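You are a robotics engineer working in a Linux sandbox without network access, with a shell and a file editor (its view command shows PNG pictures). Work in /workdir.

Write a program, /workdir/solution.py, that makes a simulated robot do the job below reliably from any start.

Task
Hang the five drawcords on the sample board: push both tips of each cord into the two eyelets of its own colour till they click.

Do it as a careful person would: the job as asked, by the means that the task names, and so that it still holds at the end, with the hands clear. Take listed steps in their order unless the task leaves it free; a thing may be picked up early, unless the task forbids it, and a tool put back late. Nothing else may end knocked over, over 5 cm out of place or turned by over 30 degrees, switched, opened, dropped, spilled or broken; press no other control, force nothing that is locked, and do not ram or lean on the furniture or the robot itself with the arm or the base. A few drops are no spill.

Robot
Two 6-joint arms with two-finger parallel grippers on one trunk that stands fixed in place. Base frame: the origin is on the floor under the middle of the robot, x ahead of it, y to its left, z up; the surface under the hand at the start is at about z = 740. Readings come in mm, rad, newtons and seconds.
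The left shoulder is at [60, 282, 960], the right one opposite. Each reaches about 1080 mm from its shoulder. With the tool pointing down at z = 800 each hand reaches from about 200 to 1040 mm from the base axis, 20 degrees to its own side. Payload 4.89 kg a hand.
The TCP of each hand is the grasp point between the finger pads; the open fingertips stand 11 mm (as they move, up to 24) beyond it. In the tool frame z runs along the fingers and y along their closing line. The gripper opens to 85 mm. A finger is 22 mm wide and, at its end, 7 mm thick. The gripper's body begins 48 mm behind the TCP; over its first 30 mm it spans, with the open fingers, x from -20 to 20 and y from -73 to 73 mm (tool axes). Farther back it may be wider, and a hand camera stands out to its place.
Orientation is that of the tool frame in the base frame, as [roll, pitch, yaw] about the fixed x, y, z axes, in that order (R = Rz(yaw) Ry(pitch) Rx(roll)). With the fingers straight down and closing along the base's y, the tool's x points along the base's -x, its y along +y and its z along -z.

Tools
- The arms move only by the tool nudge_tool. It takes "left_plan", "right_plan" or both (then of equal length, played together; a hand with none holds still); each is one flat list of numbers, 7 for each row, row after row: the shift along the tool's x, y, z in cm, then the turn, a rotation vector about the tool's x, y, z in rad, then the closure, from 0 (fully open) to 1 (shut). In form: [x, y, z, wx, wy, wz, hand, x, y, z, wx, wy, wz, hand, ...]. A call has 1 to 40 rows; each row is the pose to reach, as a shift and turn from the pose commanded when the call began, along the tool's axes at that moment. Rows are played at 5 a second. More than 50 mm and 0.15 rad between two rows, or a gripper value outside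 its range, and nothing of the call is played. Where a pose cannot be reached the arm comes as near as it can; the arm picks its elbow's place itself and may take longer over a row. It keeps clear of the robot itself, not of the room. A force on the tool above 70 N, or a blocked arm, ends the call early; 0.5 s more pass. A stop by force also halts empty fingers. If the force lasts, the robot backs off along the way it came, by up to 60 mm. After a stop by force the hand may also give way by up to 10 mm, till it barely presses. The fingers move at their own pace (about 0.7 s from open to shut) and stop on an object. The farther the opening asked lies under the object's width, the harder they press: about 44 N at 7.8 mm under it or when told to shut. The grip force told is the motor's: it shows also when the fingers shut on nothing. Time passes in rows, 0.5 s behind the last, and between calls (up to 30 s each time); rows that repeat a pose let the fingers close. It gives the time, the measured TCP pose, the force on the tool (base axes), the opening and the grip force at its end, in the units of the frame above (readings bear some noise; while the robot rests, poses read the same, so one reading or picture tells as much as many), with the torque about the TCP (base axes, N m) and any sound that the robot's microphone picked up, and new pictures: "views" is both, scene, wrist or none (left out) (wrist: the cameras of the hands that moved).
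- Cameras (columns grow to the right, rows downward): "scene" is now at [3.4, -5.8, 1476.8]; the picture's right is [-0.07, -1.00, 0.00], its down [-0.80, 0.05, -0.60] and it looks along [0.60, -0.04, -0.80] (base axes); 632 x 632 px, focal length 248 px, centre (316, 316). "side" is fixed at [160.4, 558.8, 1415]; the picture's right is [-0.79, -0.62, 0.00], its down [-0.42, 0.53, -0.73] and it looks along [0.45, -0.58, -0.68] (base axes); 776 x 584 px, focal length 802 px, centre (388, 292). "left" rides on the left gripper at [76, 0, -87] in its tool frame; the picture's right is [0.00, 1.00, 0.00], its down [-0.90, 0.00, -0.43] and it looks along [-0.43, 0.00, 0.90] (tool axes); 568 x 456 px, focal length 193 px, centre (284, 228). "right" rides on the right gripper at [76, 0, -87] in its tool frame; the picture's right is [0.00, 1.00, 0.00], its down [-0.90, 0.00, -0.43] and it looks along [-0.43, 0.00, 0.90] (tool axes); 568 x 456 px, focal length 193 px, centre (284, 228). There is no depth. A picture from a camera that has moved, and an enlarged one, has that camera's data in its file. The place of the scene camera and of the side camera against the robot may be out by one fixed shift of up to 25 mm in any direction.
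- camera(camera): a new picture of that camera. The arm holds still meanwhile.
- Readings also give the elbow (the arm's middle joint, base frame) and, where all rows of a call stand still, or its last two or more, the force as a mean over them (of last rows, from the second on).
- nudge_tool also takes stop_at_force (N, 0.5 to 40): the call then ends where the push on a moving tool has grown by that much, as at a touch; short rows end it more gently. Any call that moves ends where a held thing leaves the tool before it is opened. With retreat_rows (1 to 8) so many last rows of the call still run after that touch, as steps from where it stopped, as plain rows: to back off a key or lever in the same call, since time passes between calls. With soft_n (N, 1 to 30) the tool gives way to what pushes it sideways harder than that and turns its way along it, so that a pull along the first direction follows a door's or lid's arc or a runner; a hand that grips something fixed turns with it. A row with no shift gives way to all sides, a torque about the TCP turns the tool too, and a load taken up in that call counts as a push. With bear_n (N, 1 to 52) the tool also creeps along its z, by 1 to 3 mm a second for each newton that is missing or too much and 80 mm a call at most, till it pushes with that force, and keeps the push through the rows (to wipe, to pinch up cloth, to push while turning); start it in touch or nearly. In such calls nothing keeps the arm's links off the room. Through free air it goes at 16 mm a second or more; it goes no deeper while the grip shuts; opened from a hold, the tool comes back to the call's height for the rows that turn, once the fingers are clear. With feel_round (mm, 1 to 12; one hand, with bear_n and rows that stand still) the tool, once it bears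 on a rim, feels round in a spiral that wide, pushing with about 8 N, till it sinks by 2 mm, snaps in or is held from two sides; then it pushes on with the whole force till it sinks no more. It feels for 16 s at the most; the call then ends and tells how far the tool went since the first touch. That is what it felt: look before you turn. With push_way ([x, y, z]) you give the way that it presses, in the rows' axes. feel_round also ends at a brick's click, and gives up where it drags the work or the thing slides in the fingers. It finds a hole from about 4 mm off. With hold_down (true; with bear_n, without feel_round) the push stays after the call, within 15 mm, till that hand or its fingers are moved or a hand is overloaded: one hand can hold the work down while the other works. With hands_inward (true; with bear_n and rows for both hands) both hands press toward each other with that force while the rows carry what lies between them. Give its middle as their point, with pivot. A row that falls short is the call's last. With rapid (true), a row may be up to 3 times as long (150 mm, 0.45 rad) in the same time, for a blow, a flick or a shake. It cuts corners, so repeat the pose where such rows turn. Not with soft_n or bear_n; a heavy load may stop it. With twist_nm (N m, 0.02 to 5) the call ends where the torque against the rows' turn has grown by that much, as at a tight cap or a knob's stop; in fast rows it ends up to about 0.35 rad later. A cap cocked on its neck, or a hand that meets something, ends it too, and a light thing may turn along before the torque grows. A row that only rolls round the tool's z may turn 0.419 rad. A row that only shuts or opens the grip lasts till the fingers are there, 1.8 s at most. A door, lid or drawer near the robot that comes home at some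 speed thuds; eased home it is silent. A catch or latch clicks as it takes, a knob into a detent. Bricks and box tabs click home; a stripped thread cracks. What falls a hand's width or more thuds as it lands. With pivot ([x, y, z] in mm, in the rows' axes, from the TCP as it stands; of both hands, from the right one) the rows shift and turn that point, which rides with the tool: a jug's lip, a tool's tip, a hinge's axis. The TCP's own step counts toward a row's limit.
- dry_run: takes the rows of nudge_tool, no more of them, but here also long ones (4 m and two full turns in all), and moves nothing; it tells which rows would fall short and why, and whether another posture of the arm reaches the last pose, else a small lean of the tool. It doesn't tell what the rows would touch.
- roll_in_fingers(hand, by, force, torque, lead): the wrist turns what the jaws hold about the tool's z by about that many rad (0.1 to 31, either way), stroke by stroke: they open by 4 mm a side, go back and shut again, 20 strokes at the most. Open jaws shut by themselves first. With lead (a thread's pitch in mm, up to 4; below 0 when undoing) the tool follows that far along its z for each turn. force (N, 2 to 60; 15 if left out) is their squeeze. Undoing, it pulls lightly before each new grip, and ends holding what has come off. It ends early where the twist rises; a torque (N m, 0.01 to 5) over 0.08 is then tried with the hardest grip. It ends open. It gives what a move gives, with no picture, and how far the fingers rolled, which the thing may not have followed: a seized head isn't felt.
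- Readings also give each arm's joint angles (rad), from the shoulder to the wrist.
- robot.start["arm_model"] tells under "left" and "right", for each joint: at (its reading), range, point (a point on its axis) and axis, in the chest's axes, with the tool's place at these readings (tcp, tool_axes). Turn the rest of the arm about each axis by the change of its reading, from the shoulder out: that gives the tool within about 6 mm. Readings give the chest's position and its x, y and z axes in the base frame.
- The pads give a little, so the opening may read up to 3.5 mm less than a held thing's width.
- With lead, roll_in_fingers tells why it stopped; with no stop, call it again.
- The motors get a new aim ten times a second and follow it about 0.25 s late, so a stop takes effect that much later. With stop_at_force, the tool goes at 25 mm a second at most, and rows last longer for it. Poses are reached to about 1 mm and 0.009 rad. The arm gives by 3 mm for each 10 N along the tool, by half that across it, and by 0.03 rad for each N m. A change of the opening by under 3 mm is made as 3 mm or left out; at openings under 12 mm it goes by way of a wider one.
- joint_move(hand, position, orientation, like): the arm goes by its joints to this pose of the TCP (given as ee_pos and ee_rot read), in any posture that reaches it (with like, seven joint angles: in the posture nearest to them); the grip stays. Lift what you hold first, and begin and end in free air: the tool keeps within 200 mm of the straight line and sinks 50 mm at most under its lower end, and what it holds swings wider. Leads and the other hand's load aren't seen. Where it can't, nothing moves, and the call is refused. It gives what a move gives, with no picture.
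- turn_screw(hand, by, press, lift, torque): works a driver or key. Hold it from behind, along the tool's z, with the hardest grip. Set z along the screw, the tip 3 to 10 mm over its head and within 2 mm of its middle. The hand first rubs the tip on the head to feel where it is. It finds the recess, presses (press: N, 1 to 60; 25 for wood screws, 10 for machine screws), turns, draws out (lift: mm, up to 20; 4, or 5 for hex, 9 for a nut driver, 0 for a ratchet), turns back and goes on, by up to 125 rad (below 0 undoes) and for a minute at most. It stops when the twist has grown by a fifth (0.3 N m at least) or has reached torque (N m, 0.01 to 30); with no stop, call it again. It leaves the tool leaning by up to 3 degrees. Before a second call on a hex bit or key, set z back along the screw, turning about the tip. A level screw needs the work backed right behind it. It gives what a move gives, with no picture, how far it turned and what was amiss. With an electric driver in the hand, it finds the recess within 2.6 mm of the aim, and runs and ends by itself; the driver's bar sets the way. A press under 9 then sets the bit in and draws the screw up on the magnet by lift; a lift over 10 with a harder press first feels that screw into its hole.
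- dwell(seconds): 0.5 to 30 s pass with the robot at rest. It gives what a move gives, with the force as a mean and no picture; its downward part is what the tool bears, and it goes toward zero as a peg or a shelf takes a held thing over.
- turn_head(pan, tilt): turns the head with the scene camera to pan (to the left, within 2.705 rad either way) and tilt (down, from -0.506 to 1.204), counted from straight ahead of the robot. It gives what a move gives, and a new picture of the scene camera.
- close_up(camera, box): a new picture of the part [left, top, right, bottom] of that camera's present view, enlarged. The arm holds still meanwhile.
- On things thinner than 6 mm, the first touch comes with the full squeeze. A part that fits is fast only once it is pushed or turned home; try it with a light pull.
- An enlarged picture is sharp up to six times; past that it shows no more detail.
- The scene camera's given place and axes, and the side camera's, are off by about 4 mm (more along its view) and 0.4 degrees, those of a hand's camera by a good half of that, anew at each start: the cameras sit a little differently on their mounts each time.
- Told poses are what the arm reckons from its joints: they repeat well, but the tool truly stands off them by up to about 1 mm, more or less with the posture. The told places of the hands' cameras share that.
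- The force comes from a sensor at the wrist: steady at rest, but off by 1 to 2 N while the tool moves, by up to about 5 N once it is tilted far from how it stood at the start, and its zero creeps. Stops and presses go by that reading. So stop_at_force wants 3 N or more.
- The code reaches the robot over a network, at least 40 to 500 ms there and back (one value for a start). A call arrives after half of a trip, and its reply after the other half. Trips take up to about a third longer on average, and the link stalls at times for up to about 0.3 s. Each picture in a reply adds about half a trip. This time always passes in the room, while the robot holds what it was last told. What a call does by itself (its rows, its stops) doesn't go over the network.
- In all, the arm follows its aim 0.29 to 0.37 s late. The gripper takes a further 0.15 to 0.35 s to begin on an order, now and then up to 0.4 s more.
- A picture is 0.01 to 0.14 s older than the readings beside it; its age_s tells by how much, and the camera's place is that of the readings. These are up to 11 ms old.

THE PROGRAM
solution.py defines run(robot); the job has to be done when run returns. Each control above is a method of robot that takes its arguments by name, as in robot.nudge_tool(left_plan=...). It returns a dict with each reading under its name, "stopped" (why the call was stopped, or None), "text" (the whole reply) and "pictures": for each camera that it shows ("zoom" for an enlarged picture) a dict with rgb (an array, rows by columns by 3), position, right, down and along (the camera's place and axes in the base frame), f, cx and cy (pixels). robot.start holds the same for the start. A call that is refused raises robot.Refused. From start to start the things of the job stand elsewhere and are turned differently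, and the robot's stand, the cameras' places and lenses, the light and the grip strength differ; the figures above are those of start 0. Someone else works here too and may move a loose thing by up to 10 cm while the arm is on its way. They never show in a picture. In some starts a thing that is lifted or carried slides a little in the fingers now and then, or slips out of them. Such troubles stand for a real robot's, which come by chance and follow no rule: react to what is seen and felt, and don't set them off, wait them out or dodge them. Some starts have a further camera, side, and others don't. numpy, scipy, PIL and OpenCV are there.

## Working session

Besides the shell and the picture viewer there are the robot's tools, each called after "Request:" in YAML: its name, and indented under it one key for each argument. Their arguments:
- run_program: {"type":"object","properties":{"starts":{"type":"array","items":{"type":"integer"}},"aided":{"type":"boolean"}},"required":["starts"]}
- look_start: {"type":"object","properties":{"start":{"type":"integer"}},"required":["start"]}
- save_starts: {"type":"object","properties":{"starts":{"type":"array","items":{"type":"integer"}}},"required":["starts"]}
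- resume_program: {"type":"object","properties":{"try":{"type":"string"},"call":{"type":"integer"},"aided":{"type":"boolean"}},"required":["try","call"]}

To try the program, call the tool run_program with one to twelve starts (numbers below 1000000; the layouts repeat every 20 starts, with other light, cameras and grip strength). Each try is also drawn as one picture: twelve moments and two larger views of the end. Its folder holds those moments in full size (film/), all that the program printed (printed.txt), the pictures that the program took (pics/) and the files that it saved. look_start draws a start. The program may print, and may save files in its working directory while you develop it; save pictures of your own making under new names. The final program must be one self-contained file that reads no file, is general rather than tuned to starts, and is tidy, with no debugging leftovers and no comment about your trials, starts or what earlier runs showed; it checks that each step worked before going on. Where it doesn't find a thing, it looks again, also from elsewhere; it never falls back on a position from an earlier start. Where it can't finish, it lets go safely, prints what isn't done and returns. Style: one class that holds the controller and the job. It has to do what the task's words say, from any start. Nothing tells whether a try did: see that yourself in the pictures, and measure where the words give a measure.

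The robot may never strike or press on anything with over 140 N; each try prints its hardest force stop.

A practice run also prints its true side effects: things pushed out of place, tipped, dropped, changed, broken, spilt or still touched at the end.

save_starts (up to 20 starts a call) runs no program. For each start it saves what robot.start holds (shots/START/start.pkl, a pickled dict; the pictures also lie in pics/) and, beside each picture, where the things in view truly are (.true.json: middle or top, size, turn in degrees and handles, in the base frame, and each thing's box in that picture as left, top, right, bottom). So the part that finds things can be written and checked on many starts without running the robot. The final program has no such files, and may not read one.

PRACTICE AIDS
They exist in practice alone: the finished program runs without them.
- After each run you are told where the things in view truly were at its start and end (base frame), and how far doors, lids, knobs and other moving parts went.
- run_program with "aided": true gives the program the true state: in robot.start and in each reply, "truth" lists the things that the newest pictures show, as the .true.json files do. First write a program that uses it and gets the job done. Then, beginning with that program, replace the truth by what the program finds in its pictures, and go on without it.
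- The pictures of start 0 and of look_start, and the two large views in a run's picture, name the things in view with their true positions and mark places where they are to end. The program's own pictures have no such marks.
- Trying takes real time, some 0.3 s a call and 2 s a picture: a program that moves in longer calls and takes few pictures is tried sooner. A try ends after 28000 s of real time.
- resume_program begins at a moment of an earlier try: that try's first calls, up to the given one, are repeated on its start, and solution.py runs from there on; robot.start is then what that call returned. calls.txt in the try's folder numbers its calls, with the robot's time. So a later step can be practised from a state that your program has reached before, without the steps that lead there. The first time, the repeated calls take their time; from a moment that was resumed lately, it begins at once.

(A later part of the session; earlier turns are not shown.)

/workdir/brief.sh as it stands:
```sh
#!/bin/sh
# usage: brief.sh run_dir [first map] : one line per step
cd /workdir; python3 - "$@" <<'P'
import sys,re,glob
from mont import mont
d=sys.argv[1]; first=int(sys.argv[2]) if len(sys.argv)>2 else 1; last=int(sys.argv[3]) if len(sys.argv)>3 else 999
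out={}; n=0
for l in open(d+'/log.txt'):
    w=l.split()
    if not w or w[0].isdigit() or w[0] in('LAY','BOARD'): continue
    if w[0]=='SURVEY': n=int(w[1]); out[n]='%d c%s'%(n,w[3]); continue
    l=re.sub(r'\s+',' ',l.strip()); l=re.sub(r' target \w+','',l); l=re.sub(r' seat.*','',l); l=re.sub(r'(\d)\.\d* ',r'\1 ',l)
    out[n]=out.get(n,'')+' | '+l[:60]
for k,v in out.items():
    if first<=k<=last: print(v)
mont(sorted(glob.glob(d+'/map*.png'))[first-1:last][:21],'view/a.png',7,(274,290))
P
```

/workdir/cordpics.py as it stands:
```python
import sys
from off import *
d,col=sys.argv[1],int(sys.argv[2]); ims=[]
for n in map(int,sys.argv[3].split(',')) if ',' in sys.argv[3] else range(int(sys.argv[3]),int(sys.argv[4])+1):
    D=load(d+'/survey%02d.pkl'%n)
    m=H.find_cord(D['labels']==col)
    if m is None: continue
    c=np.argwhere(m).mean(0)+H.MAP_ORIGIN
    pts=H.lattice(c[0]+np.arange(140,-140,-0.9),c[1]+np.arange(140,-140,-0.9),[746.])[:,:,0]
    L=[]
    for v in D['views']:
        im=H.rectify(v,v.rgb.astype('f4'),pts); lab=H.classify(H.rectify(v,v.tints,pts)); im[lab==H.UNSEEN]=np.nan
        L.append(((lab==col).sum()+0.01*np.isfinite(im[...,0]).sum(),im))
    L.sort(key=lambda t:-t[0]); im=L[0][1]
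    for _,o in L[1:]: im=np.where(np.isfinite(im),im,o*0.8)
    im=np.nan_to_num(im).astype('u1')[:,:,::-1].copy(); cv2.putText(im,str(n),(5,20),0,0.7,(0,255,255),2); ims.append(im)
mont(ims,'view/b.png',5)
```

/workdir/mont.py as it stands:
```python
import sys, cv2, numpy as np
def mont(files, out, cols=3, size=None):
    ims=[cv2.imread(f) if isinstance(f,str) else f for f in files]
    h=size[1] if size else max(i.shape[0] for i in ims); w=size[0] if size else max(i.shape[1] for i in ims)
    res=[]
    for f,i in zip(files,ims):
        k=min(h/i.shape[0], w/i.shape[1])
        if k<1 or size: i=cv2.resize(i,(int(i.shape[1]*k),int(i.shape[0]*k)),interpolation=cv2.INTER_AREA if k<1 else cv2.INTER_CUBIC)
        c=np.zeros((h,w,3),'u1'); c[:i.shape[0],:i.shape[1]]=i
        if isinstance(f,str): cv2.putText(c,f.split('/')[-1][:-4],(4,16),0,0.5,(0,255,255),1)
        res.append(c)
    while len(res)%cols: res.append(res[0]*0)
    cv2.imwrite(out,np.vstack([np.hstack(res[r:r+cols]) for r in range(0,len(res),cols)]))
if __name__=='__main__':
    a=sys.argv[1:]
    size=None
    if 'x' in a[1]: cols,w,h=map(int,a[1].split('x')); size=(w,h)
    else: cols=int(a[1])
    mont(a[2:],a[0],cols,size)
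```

```bash
cd /workdir; for d in 11 31 15 35; do echo == $d; ./brief.sh runs/023_start$d 9 32 | sed -E 's/ c[0-9]+ / /; s/PICK //; s/ +/ /g; s/(right|left) (blue|white) //' | cut -c1-190; done; python3 cordpics.py runs/023_start11 2 10 24
```

```text
== 11
9 | [832 -32 0.85] tip | SIGHT yaw 47 h 5 tilt -1 | PLUG right 4 True t 3.7 | UNFOLD right 4 | held
10 | FREE blue 4 [-93 45.] 48 | FREE blue 4 [-94 11.] -89 | UNPLUG right 4
11 | [539 55 1.37] tip | PLUG right 4 False t 59.6 | SETBACK the tip did not click into its eyelet
12 | [499 -71 -2.55] tip | SETBACK the blue cord's tip can't be taken as it lies
13 | [498 -71 -2.55] tip | SETBACK the blue cord's tip can't be taken as it lies
14 | [471 1 0.52] pinch
15 | [ 502 -322 -1.46] tip | PLUG right 4 True t 3.6
16 | FREE blue 4 [-138 -55.] 176 | UNPLUG right 4
17 | [586 -37 2.77] tip | SIGHT yaw 166 h 6 tilt 21 | PLUG right 4 True t 3.8 | UNFOLD right 4 | held
18 | FREE blue 4 [-15 -63.] -40 | UNPLUG right 4
19 | [520 48 0.79] tip | PLUG right 4 True t 25.0
20 | FREE blue 4 [-39 -91.] -100 | UNPLUG right 4
21 | [559 -17 -0.87] pinch
22 | [ 470 -329 1.48] tip | PLUG right 5 True t 28.8
23 | FREE blue 5 [-61 108.] 68 | UNPLUG right 5
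24 | [573 55 0.35] tip | SIGHT yaw 9 h 6 tilt -1 | SETBACK the fingers did not come down on the table
25 | [570 26 -2.27] pinch
26 | [ 475 -171 -2.07] tip | SIGHT yaw -127 h 6 tilt -1 | SETBACK the fingers did not come down on the table
== 31
9 | [834 -32 0.87] tip | SIGHT yaw 48 h 4 tilt 0 | PLUG right 4 True t 4.6 | UNFOLD right 4 | held
10 | FREE blue 4 [-93 11.] -93 | FREE blue 4 [-94 47.] 51 | UNPLUG right 4
11 | [528 51 0.87] pinch
12 | [ 325 -211 1.05] pinch
13 | [ 485 -181 -1.85] tip | PLUG right 4 True t 4.4
14 | FREE blue 4 [ -7 -27.] 0 | FREE blue 4 [-129 -46.] 162 | UNPLUG right 4
15 | [527 50 1.54] tip | PLUG right 4 False t 52.4 | SETBACK the tip did not click into its eyelet
16 | [555 16 -0.19] tip | SIGHT yaw -9 h 6 tilt 8 | PLUG right 4 True t 4.5
17 | FREE blue 4 [-12 -19.] -94 | FREE blue 4 [-119 4.] -156 | UNPLUG right 4
18 | [520 65 0.17] pinch | SETBACK the fingers did not come down on the table
19 | [562 22 -0.19] tip | PLUG right 4 False t 51.4 | SETBACK the tip did not click into its eyelet
20 | [509 58 0.7] pinch
21 | [508 -43 1.21] tip | PLUG right 5 False t 52.4 | SETBACK the tip did not click into its eyelet
22 | [497 17 1.22] pinch
23 | [ 288 -149 1.57] pinch
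24 | [502 -54 1.05] tip | PLUG right 5 False t 52.5 | SETBACK the tip did not click into its eyelet
25 | left black [296 60 1.57] pinch
26 | [487 0 0.35] pinch
== 15
9 | right black [ 489 -179 0.87] pinch
10 | [ 910 -123 -0.] pinch
11 | [277 7 0.64] tip | SIGHT yaw 34 h 7 tilt -2 | PLUG right 6 True t 6.2 | UNFOLD right 6 | held
12 | FREE white 6 [-161 63.] 161 | UNPLUG right 6
13 | [509 -6 -2.32] tip | SIGHT yaw 62 h 9 tilt -13 | PLUG right 6 True t 4.0 | UNFOLD right 6 | held
14 | FREE white 6 [-105 70.] 31 | UNPLUG right 6
15 | [477 39 0.17] pinch
16 | [311 140 -0.01] tip | PLUG left 6 True t 4.1
17 | FREE white 6 [ -8 -118.] -48 | UNPLUG right 6
18 | [505 -58 0.04] tip | PLUG right 6 True t 4.1
19 | FREE white 6 [ -8 -131.] -54 | UNPLUG right 6
20 | [503 -62 -0 ] tip | PLUG right 6 True t 4.0
21 | FREE white 6 [ -8 -131.] -55 | UNPLUG right 6
22 | [503 -63 -0.01] tip | PLUG right 6 True t 4.0
23 | FREE white 6 [ -8 -128.] -53 | UNPLUG right 6
24 | [503 -62 -0.03] tip | PLUG right 6 True t 4.0
25 | FREE white 6 [ -8 -132.] -55 | UNPLUG right 6
26 | [503 -62 -0.02] tip | PLUG right 6 True t 4.0
== 35
9 | right black [ 488 -189 1.22] pinch
10 | [ 913 -124 0.] pinch
11 | [279 4 0.63] tip | SIGHT yaw 35 h 6 tilt -2 | PLUG right 6 True t 5.8 | UNFOLD right 6 | held
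12 | FREE white 6 [-129 42.] -27 | FREE white 6 [-159 66.] 136 | UNPLUG right 6
13 | [507 -13 -2.25] tip | SIGHT yaw 64 h 8 tilt -14 | PLUG right 6 True t 5.9 | UNFOLD right 6 | held
14 | FREE white 6 [ -47 -110.] -19 | [ 628 -173 -0.33] tip | PLUG right 7 True t 5.7
15 | right black [351 -64 0 ] tip | PLUG right 8 True t 3.7
16 | FREE black 8 [-167 -149.] -93 | right black [ 525 -281 -1.62] tip | PLUG right 9 True t 3.7
17 c340
```

View /workdir/view/b.png

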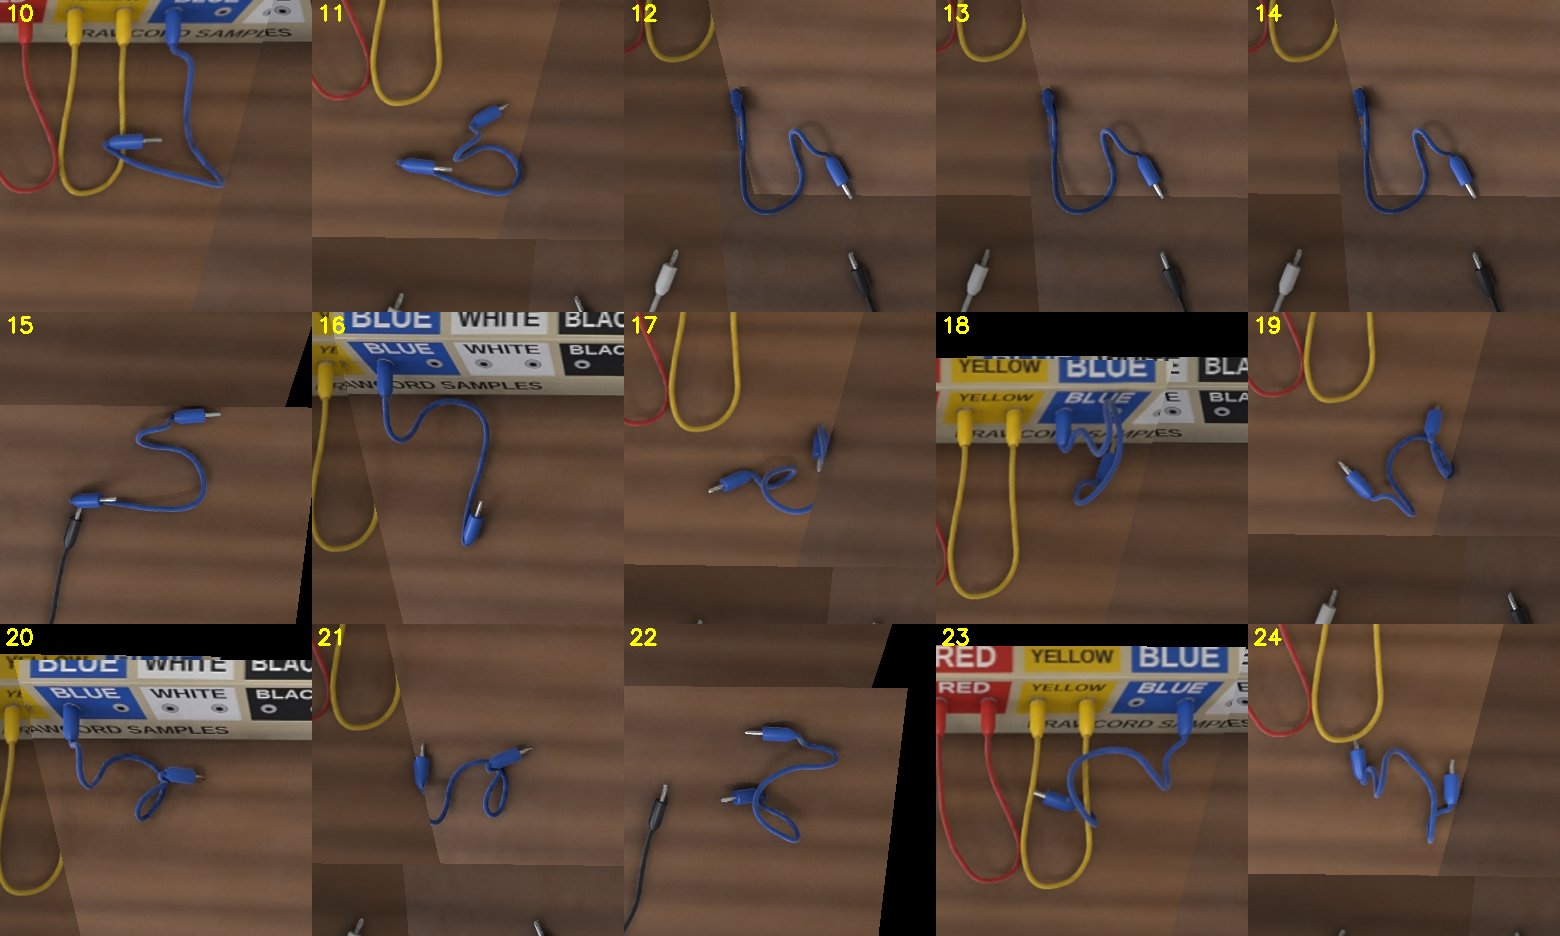

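```bash
cd /workdir; ls; wc -l hanger.py; sed -n 1,400p hanger.py
```

```text
__pycache__
brief.sh
build.sh
closeups.py
cordpics.py
data.py
dev.py
ed.py
exp.py
hanger.py
mont.py
off.py
pics
resume.py
runs
shots
show.sh
solution.py
solution_v1.py
start0
t1.py
t2.py
t3.py
t4.py
t5.py
t6.py
t7.py
t8.py
tv.py
util.py
view
vis.py
xlib.py
994 hanger.py
"""Hang the five drawcords on the sample board.

The robot maps the table with its hand cameras, does one step and maps it again. A step either lays a cord
aside, or plugs a cord's first tip and leaves the second one lying in front of it, or plugs that second tip.

Lengths are in mm and angles in rad. A spot is (x, y, yaw) on the table, a pose is (x, y, z, yaw, pitch, roll)
counted from fingers straight down, and a table map is an array with one cell for each square millimetre.
"""
from functools import cache
from types import SimpleNamespace

import cv2
import numpy as np
from scipy import ndimage
from scipy.optimize import least_squares
from scipy.spatial.transform import Rotation

COLOURS = ("red", "yellow", "blue", "white", "black")
RED, YELLOW, BLUE, WHITE, BLACK, BARE, OTHER, UNSEEN = range(8)

TABLE_Z = 740.0
MAP_ORIGIN, MAP_SHAPE = np.array([150.0, -550.0]), (950, 1100)
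TIP_RADIUS, PIN_LENGTH = 6.0, 16.0
EYELET_PITCH, EYELET_HEIGHT = 40.0, 52.0
EYELETS = np.array([[0.0, (4.5 - k) * EYELET_PITCH, EYELET_HEIGHT] for k in range(10)])
BOARD_LENGTH, BOARD_DEPTH, BOARD_HEIGHT = 418.0, 25.0, 86.0
LOW, BULKY, TALL = 12.0, 60.0, 300.0  # heights assumed for cords, for other things, and for walls and stands
LOOP_LENGTH, LOOP_WIDTH = 165.0, 90.0  # the strip that a hung cord takes before its eyelets
FREE_TIP = np.array([-175.0, -115.0])  # where the bend in a half-hung cord puts its free tip, from the left eyelet

SIDES = {"left": 1, "right": -1}
ARM_AXIS, ARM_OFFSET, ARM_SPAN = np.array([60.0, 420.0]), 134.0, 803.0
WRIST_AHEAD, WRIST_LEVEL, WRIST_RANGE = 100.0, 718.0, 2.98
DOWN = np.diag([-1.0, 1.0, -1.0])
FINGER_SIDE, FINGER_PAD, FINGER_END = 11.0, 1.5, 8.0
FINGER_LENGTH = 24.0  # from the TCP to the ends of nearly shut fingers
CLEAR_OF_FINGERS = 0.04  # the slope in a hand's picture below which the fingers may show
WIDE, AJAR, SHUT = 0.48, 0.75, 1.0  # closures: as wide as the next eyelet allows, clear of a barrel, gripping
HOLD_BACK = 14.0  # from the front of a barrel to where it is gripped
SLANT = 1.4  # run over drop when a cord is laid down: enough to keep it drawn out
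HOVER_Z, CARRY_Z, SURVEY_Z = 880.0, 1090.0, 1120.0
MAX_STEPS = 70


def partner(hand):
    return "left" if hand == "right" else "right"


def turn(yaw):
    """Rotation by yaw about the vertical."""
    return Rotation.from_euler("z", yaw).as_matrix()


def lattice(*axes):
    """All combinations of the given coordinates, as an array of points."""
    return np.stack(np.meshgrid(*axes, indexing="ij"), axis=-1).astype(float)


def patch(along, across, step=1.0):
    """Points that fill a rectangle given by its two (low, high) ranges."""
    return lattice(*(np.arange(low, high + 0.01, step) for low, high in (along, across))).reshape(-1, 2)


def placed(spot, local):
    """Base-frame places of points given in the level frame of a spot (x, y, yaw); heights count from the table."""
    local = np.asarray(local, float)
    size = local.shape[-1]
    return local @ turn(spot[2])[:size, :size].T + (spot[0], spot[1], TABLE_Z)[:size]


def disc(radius):
    return cv2.getStructuringElement(cv2.MORPH_ELLIPSE, (2 * radius + 1,) * 2)


def grown(mask, radius):
    return cv2.dilate(mask.astype(np.uint8), disc(radius)) > 0


def opened(mask, radius):
    return cv2.morphologyEx(mask.astype(np.uint8), cv2.MORPH_OPEN, disc(radius)) > 0


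def sample(grid, places):
    """A table map's values at base-frame places."""
    cells = np.rint(places[..., :2] - MAP_ORIGIN).astype(int)
    return grid[cells[..., 0].clip(0, MAP_SHAPE[0] - 1), cells[..., 1].clip(0, MAP_SHAPE[1] - 1)]


def outline(corners):
    """A table map that is true within the hull of the given places."""
    cells = np.rint(corners[..., 1::-1] - MAP_ORIGIN[::-1]).astype(np.int32).reshape(-1, 2)
    return cv2.fillConvexPoly(np.zeros(MAP_SHAPE, np.uint8), cv2.convexHull(cells), 1) > 0


def project(view, points):
    """Pixel (column, row) of base-frame points."""
    local = (points - view.position) @ view.axes
    return view.centre + view.f * local[..., :2] / np.maximum(local[..., 2:], 1.0)


def rectify(view, image, points):
    """The image's values at a 2-D lattice of base-frame points; NaN outside the picture."""
    pixels = project(view, points).astype(np.float32)
    return cv2.remap(image, pixels[..., 0], pixels[..., 1], cv2.INTER_LINEAR, borderValue=(np.nan,) * 3)


def tints_of(rgb):
    """Log brightness, log red/green and log blue/green of each pixel, relative to the wood around it."""
    log = np.log(cv2.GaussianBlur(rgb.astype(np.float32), (0, 0), 0.7) + 4.0)
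    tints = np.dstack([log[..., 1], log[..., 0] - log[..., 1], log[..., 2] - log[..., 1]])
    brown = (abs(tints[..., 1] - 0.38) < 0.2) & (abs(tints[..., 2] + 0.36) < 0.24)
    overall = np.median(tints[brown] if brown.any() else tints.reshape(-1, 3), axis=0)
    wood = overall
    for _ in range(3):
        weight = (abs(tints - wood) < (0.7, 0.1, 0.1)).all(axis=-1)[..., None].astype(np.float32)
        wood = ((cv2.blur(tints * weight, (61, 61)) + 0.02 * overall)
                / (cv2.blur(weight, (61, 61))[..., None] + 0.02))
    return tints - wood


def classify(tints):
    """A colour, BARE, OTHER or UNSEEN for each tint."""
    light, red, blue = np.moveaxis(tints, -1, 0)
    cool = blue - red
    return np.select(
        [np.isnan(light), (blue < -0.25) & (light > 0.0), red > 0.17, cool > 0.95,
         (cool > 0.3) & (blue > 0.14) & (light > 0.4), (cool > 0.27) & (light <= 0.4), light > 0.6],
        [UNSEEN, YELLOW, RED, BLUE, WHITE, BLACK, OTHER], BARE).astype(np.uint8)


def steepest(places, slope):
    """Where a slope peaks, to a fraction of a step."""
    peak = int(np.argmax(slope))
    near = slice(max(peak - 6, 0), peak + 7)
    return np.average(places[near], weights=np.maximum(slope[near] - 0.4 * slope[peak], 0.0) + 1e-9)


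def mount_error(view, tcp, axes, opening):
    """How far a hand camera truly sits from its told place (tool axes), from the open fingers' grey sides."""
    image = np.log(view.rgb.astype(np.float32) + 4.0)
    edge = opening / 2 + FINGER_PAD
    across, along = edge + np.arange(-8.0, 8.0, 0.1), FINGER_END + np.arange(-9.0, 9.0, 0.1)
    middle = np.arange(-12.0, -4.0, 0.5)

    def brightness(y, z):
        return rectify(view, image, tcp + lattice([FINGER_SIDE], y, z)[0] @ axes.T).mean(axis=-1)

    sides, ends = [], []
    for sign in (1, -1):
        rim, side, link = (np.nan_to_num(brightness(sign * (across + shift), middle).mean(axis=1))
                           for shift in (0.0, 2.5, 6.5))
        inner = steepest(across, ndimage.gaussian_filter1d(rim, 2.5, order=1) * (side - link).clip(0.0))
        contrast = (brightness(sign * (inner + np.arange(0.5, 2.0, 0.2)), along).mean(axis=0)
                    - brightness(sign * (inner - np.arange(0.4, 1.0, 0.2)), along).mean(axis=0))
        sides.append(sign * inner)
        ends.append(steepest(along, -ndimage.gaussian_filter1d(contrast.clip(0.0), 3.0, order=1)))
    if abs(ends[0] - ends[1]) > 2.5:
        return None
    told = (view.position - tcp) @ axes
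    seen = np.array([FINGER_SIDE, np.mean(sides), np.mean(ends)])
    scale = 2 * edge / (sides[0] - sides[1])
    return np.array([FINGER_SIDE, 0.0, FINGER_END]) + scale * (told - seen) - told


def find_panels(view):
    """The board's rough spot and its colours from left to right, or None where the view shows no such row."""
    labels = classify(view.tints).astype(np.float32)
    marks = np.vstack([lattice([0.0], [-30, 0, 30], [42, 58]).reshape(-1, 3),
                       lattice([5.0, 20.0], [-32, 32], [BOARD_HEIGHT]).reshape(-1, 3)])
    marks = marks + lattice([0.0], np.arange(2, -3, -1) * 2 * EYELET_PITCH, [0.0]).reshape(5, 1, 3)
    places = patch((450, 950), (-250, 250), 5.0)
    best, found = 2.8, None
    for yaw in np.radians(np.arange(-24, 25, 4)):
        points = np.pad(places, ((0, 0), (0, 1)))[:, None] + placed((0, 0, yaw), marks.reshape(-1, 3))
        pixels = project(view, points).astype(np.float32)
        seen = cv2.remap(labels, pixels[..., 0], pixels[..., 1], cv2.INTER_NEAREST, borderValue=UNSEEN)
        shares = np.stack([(seen.reshape(len(places), 5, -1) == colour).mean(axis=2) for colour in range(5)], axis=2)
        order = shares.argmax(axis=2)
        scores = shares.max(axis=2).sum(axis=1) * (np.sort(order, axis=1) == range(5)).all(axis=1)
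        index = int(scores.argmax())
        if scores[index] > best:
            best, found = scores[index], (np.append(places[index], yaw), order[index].tolist())
    return found


def fit_eyelets(view, board):
    """The board's spot that puts its ten eyelets where the view shows dark holes in metal rings, or None."""
    image = np.log(view.rgb.astype(np.float32) + 4.0)
    radius = np.linalg.norm(lattice(*[np.arange(-7.0, 7.1, 0.5)] * 2), axis=-1)
    ring = ((radius > 3.0) & (radius < 5.5)).astype(np.float32)
    hole = (radius < 2.0).astype(np.float32)
    for window in (16.0, 4.0):
        offsets = lattice([0.0], *[np.arange(-window - 7, window + 7.1, 0.5)] * 2)[0]
        pixels = []
        for eyelet in EYELETS:
            points = placed(board, eyelet + offsets)
            seen = np.nan_to_num(rectify(view, image, points).min(axis=-1))
            mean = cv2.filter2D(seen, -1, ring / ring.sum())
            spread = np.sqrt(np.abs(cv2.filter2D(seen ** 2, -1, ring / ring.sum()) - mean ** 2))
            match = (mean - spread - cv2.filter2D(seen, -1, hole / hole.sum()))[14:-14, 14:-14]
            pixels.append(project(view, points[14:-14, 14:-14].reshape(-1, 3)[match.argmax()]))
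        fit = least_squares(lambda s: (project(view, placed(s[:3], EYELETS + (0, 0, s[3]))) - pixels).ravel(),
                            np.append(board, 0.0), loss="cauchy", x_scale=(1, 1, 0.005, 1))
        board = fit.x[:3]
    agreeing = np.linalg.norm(fit.fun.reshape(-1, 2), axis=1) < 2.0
    return board if agreeing.sum() >= 8 and abs(fit.x[3]) < 5.0 else None


def table_edge(view, board):
    """Where the table ends before the board: the first sharp line that runs across the view."""
    along = np.arange(-600.0, -300.0)
    tints = rectify(view, view.tints, placed(board, lattice(along, np.arange(-300.0, 300.0, 3.0), [0.0])[:, :, 0]))
    change = np.linalg.norm(tints[6:] - tints[:-6], axis=-1)
    sharp = (change > 0.2).sum(axis=1) > 0.45 * np.maximum(np.isfinite(change).sum(axis=1), 60)
    return along[3:-3][sharp].max() if sharp.any() else along[0]


def table_labels(view, board):
    """A table map of what the view shows at the tips' height, with the board and what it hides left unseen."""
    level = TABLE_Z + TIP_RADIUS
    tints = rectify(view, view.tints, lattice(*(low + np.arange(size) for low, size in zip(MAP_ORIGIN, MAP_SHAPE)),
                                              [level])[:, :, 0])
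    labels = classify(tints)
    neutral = (labels == WHITE) | (labels == BLACK)
    neutral_near_blue = neutral & grown(labels == BLUE, 1)
    neutral &= ~neutral_near_blue
    light = cv2.GaussianBlur(np.where(neutral, tints[..., 0] - 0.33, 0.0), (0, 0), 1.5)
    labels[neutral] = np.where(light[neutral] > 0.0, WHITE, BLACK)
    labels[neutral_near_blue] = BLUE
    corners = placed(board, lattice([-2.0, BOARD_DEPTH + 5], [-BOARD_LENGTH / 2 - 3, BOARD_LENGTH / 2 + 3],
                                    [0.0, BOARD_HEIGHT + 4]).reshape(-1, 3)) - view.position
    labels[outline(view.position + corners * (level - view.position[2]) / corners[:, 2:])] = UNSEEN
    return labels


def find_tips(mask):
    """Up to two spots (x, y, yaw) of the fronts of the tip barrels in one cord's mask, best first."""
    parts = ((1.0, patch((-19, -1), (-4, 4), 2.0)), (0.3, patch((-24, -21), (-2, 2), 2.0)),
             (-0.3, patch((-19, -1), (8, 10), 2.0)), (-0.3, patch((-19, -1), (-10, -8), 2.0)),
             (-0.2, patch((1, 3), (4, 6))), (-0.2, patch((1, 3), (-6, -4))),
             (-0.1, patch((-28, -25), (5, 7))), (-0.1, patch((-28, -25), (-7, -5))),
             (-0.15, patch((19, 29), (-3, 3), 2.0)), (0.3, patch((-2, -1), (-5, 5))))
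    shape = np.vstack([points for _, points in parts]) + (10.0, 0.0)
    weights = np.concatenate([np.full(len(points), weight / len(points)) for weight, points in parts])
    tail = lattice(np.arange(-19.0, -35.0, -3.0), np.linspace(-1, 1, 13))
    tail[..., 1] *= 0.5 * -tail[..., 0] - 7.0
    middles = np.argwhere(cv2.erode(mask.astype(np.uint8), disc(4))) + MAP_ORIGIN
    if not len(middles):
        return []
    yaws = np.radians(np.arange(-180, 180, 4))
    scores = np.stack([sample(mask, middles[:, None] + placed((0, 0, yaw), shape)) @ weights
                       + 0.4 * sample(mask, middles[:, None, None] + placed((0, 0, yaw), tail)).any(axis=2).mean(axis=1)
                       for yaw in yaws], axis=1)
    tips = []
    while len(tips) < 2 and scores.max() > 1.55:
        middle, yaw = np.unravel_index(scores.argmax(), scores.shape)
        near = np.linalg.norm(middles - middles[middle], axis=1)
        good = (scores - scores.max() + 0.06).clip(0.0) * (near < 4)[:, None] * (np.cos(yaws - yaws[yaw]) > 0.9)
        heading = np.angle(good.sum(axis=0) @ np.exp(1j * yaws))
        front = good.sum(axis=1) @ middles / good.sum() + placed((0, 0, heading), (10.0, 0.0))
        tips.append(np.append(front, heading))
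        scores[(abs((middles - middles[middle]) @ turn(heading)[:2, :2]) < (18, 8)).all(axis=1)] = 0.0
    return tips


def depth_gauge(view, mask, place):
    """A function that tells how far inside a picture's mask the points near a place are seen, in mm."""
    depths = ndimage.distance_transform_edt(mask) - ndimage.distance_transform_edt(~mask)
    depths = ndimage.gaussian_filter(depths, 1.5) * ((place - view.position) @ view.axes[:, 2]) / view.f
    return lambda points: ndimage.map_coordinates(depths.T, np.moveaxis(project(view, points), -1, 0), order=1, cval=-9)


def fit_tip(views, colour, spot):
    """The tip near a spot whose outline fits all the views: its grip point's x, y, z, its yaw and its tilt, or None."""
    place = placed(spot, (0.0, 0.0, TIP_RADIUS))
    gauges = [depth_gauge(view, np.isin(classify(view.tints), (colour, WHITE, BLACK, OTHER)), place) for view in views]
    ring = [(5 * np.cos(angle), 5 * np.sin(angle)) for angle in np.arange(8) * np.pi / 4]
    # Points on the barrel's axis, on its rim, on the pin and beyond it; each with the depths that count, and a weight.
    marks = np.array([(x, 0, 0, -9, min(6.5, 16.5 + 0.5 * x, 3 - 0.6 * x), 0.11) for x in range(-26, 0, 3)]
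                     + [(-1.5, *side, -3, 0.7, 0.25) for side in ring]
                     + [(x, 0, 0, -2, 1.3, 0.12) for x in (5, 8, 11, 14)]
                     + [(21, *side, -3.5, 0, -0.05) for side in ring])

    def merit(tips):
        axes = Rotation.from_euler("YZ", tips[:, :2:-1] * (1, -1)).as_matrix()
        points = tips[:, None, :3] + (marks[:, :3] + (HOLD_BACK, 0, 0)) @ axes
        return np.mean([gauge(points).clip(marks[:, 3], marks[:, 4]) @ marks[:, 5] for gauge in gauges], axis=0)

    middles = placed(spot, lattice(*[np.arange(-24, 25, 2)] * 2, np.arange(6, 40, 2)).reshape(-1, 3))
    middles = middles[np.argsort(-np.min([gauge(middles) for gauge in gauges], axis=0))[:80]]
    angles = np.radians(lattice(np.arange(0, 360, 12), np.arange(-72, 73, 12)).reshape(-1, 2))
    tips = np.hstack([np.repeat(middles, len(angles), axis=0), np.tile(angles, (len(middles), 1))])
    random = np.random.default_rng(0)
    for keep, spread in ((1000, 1.5), (300, 1.0), (50, 0.7), (10, 0.4), (3, 0.2)):
        tips = np.repeat(tips[np.argsort(-merit(tips))[:keep]], 12000 // keep, axis=0)
        tips += spread * random.normal(size=tips.shape) * (1.0, 1.0, 1.0, 0.08, 0.08)
    merits = merit(tips)
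    return tips[merits.argmax()] if merits.max() > 6.8 else None


def heading(hand, place):
    """The tool's yaw at which the wrist stands in the middle of its range."""
    x, y = place[:2] - ARM_AXIS * (1, SIDES[hand])
    return np.arctan2(y, x) + SIDES[hand] * np.arcsin(ARM_OFFSET / np.hypot(x, y))


def wrist_yaw(hand, spot):
    """The yaw nearest to the spot's that the wrist can take there."""
    middle = heading(hand, spot)
    return middle + np.clip((spot[2] - middle + np.pi) % (2 * np.pi) - np.pi, -WRIST_RANGE, WRIST_RANGE)


def longest_reach(z):
    """How far from its first axis an arm holds the tool upright at this height."""
    return np.hypot(np.sqrt(ARM_SPAN ** 2 - (z - WRIST_LEVEL) ** 2) + WRIST_AHEAD, ARM_OFFSET)


def reaches(hand, places):
    """Whether the hand can work at these places, clear of the resting hand and of the walls."""
    x, y = places[..., 0], places[..., 1] * SIDES[hand]
    radius = np.hypot(x - ARM_AXIS[0], y - ARM_AXIS[1])
    return (radius > 330.0) & (radius < longest_reach(TABLE_Z + BULKY)) & (y > -140.0) & (y < 340.0)


def upright(hand, place, z, yaw):
    """The pose with the fingers straight down over a place, or as near to it as the arm's length and wrist allow."""
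    axis = ARM_AXIS * (1, SIDES[hand])
    arm = place[:2] - axis
    place = axis + arm * min(1.0, longest_reach(z) / np.linalg.norm(arm))
    middle = heading(hand, place)
    return np.array([*place, z, np.clip(yaw, middle - WRIST_RANGE, middle + WRIST_RANGE), 0.0, 0.0])


def tool_axes(pose):
    return Rotation.from_euler("ZYX", pose[3:]).as_matrix() @ DOWN


@cache
def hand_hull(thickness):
    """Points on the underside of a hand that stands on the table, with its fingers round something this thick."""
    inner = thickness / 2 + 3.0
    parts = ((patch((-7, 13), (inner, 19), 2.0), 0.0), (patch((-7, 13), (-19, -inner), 2.0), 0.0),
             (patch((-16, 16), (-44, 44), 4.0), 30.0), (patch((-24, 24), (-68, 68), 4.0), 72.0),
             (patch((-104, 48), (-48, 48), 8.0), 96.0), (patch((-32, 32), (-80, 80), 8.0), 96.0))
    return np.vstack([np.column_stack([points, np.full(len(points), height)]) for points, height in parts])


def hand_fits(heights, spot, thickness, pitch=0.0):
    """Whether the hand can come down at a spot round something this thick without meeting anything."""
    hull = Rotation.from_euler("ZY", (spot[2], pitch)).apply(hand_hull(thickness).copy())
    return (sample(heights, spot[:2] + hull[:, :2]) > hull[:, 2].clip(0.0)).sum() <= 3


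def find_cord(mask):
    """The most cord-like group of cells in one colour's mask, or None."""
    count, groups = cv2.connectedComponents(grown(mask, 10).astype(np.uint8))
    thick = np.bincount(groups[opened(mask, 4)], minlength=count)
    thin = np.bincount(groups[mask], minlength=count) - thick
    scores = (thin + 2 * np.minimum(thick, 600)) * (thin > 0.5 * thick) * (thin > 300)
    return mask & (groups == scores.argmax()) if scores.any() else None


def is_folded(cord, spot):
    """Whether the cord turns sharply aside behind the barrel that lies at this spot."""
    fan = lattice(np.arange(-18.0, -43.0, -3.0), np.linspace(-1, 1, 21))
    fan[..., 1] *= 0.5 * fan[..., 0]
    return sample(cord, placed(spot, fan)).any(axis=1).mean() < 0.6


def pinch_spots(cord):
    """Spots along a cord's bare stretches, those farthest from its tips first."""
    barrels = opened(cord, 4)
    depth = cv2.GaussianBlur(cord.astype(np.float32), (0, 0), 1.5)
    places = np.argwhere((depth > 0.6) & ~grown(barrels, 14))[::3] + MAP_ORIGIN
    yaws = np.radians(np.arange(0, 180, 10))
    line = patch((-11, 11), (0, 0))
    along = np.stack([sample(depth, places[:, None] + placed((0, 0, yaw), line)).mean(axis=1) for yaw in yaws], axis=1)
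    if not len(places):
        return np.zeros((0, 3))
    merit = 60.0 * along.max(axis=1)
    if barrels.any():
        merit += sample(ndimage.distance_transform_edt(~barrels), places).clip(0.0, 125.0)
    order = [index for index in np.argsort(-merit) if along[index].max() > 0.5]
    return np.column_stack([places, yaws[along.argmax(axis=1)]])[order]


class CordHanger:
    """Drives the two arms and hangs the cords. A step that goes wrong raises RuntimeError."""

    def __init__(self, robot):
        self.robot = robot
        self.readings = robot.start
        self.closure = dict.fromkeys(SIDES, 0.0)
        self.mount = {hand: np.zeros(3) for hand in SIDES}
        self.lens = {hand: self.lens_of(hand, robot.start["pictures"][hand]) for hand in SIDES}
        self.snapped = False
        self.board = None
        self.edge = None  # where the table ends, in the board's frame
        self.order = []  # the colours along the board, from left to right
        self.labels = np.full(MAP_SHAPE, UNSEEN, np.uint8)
```

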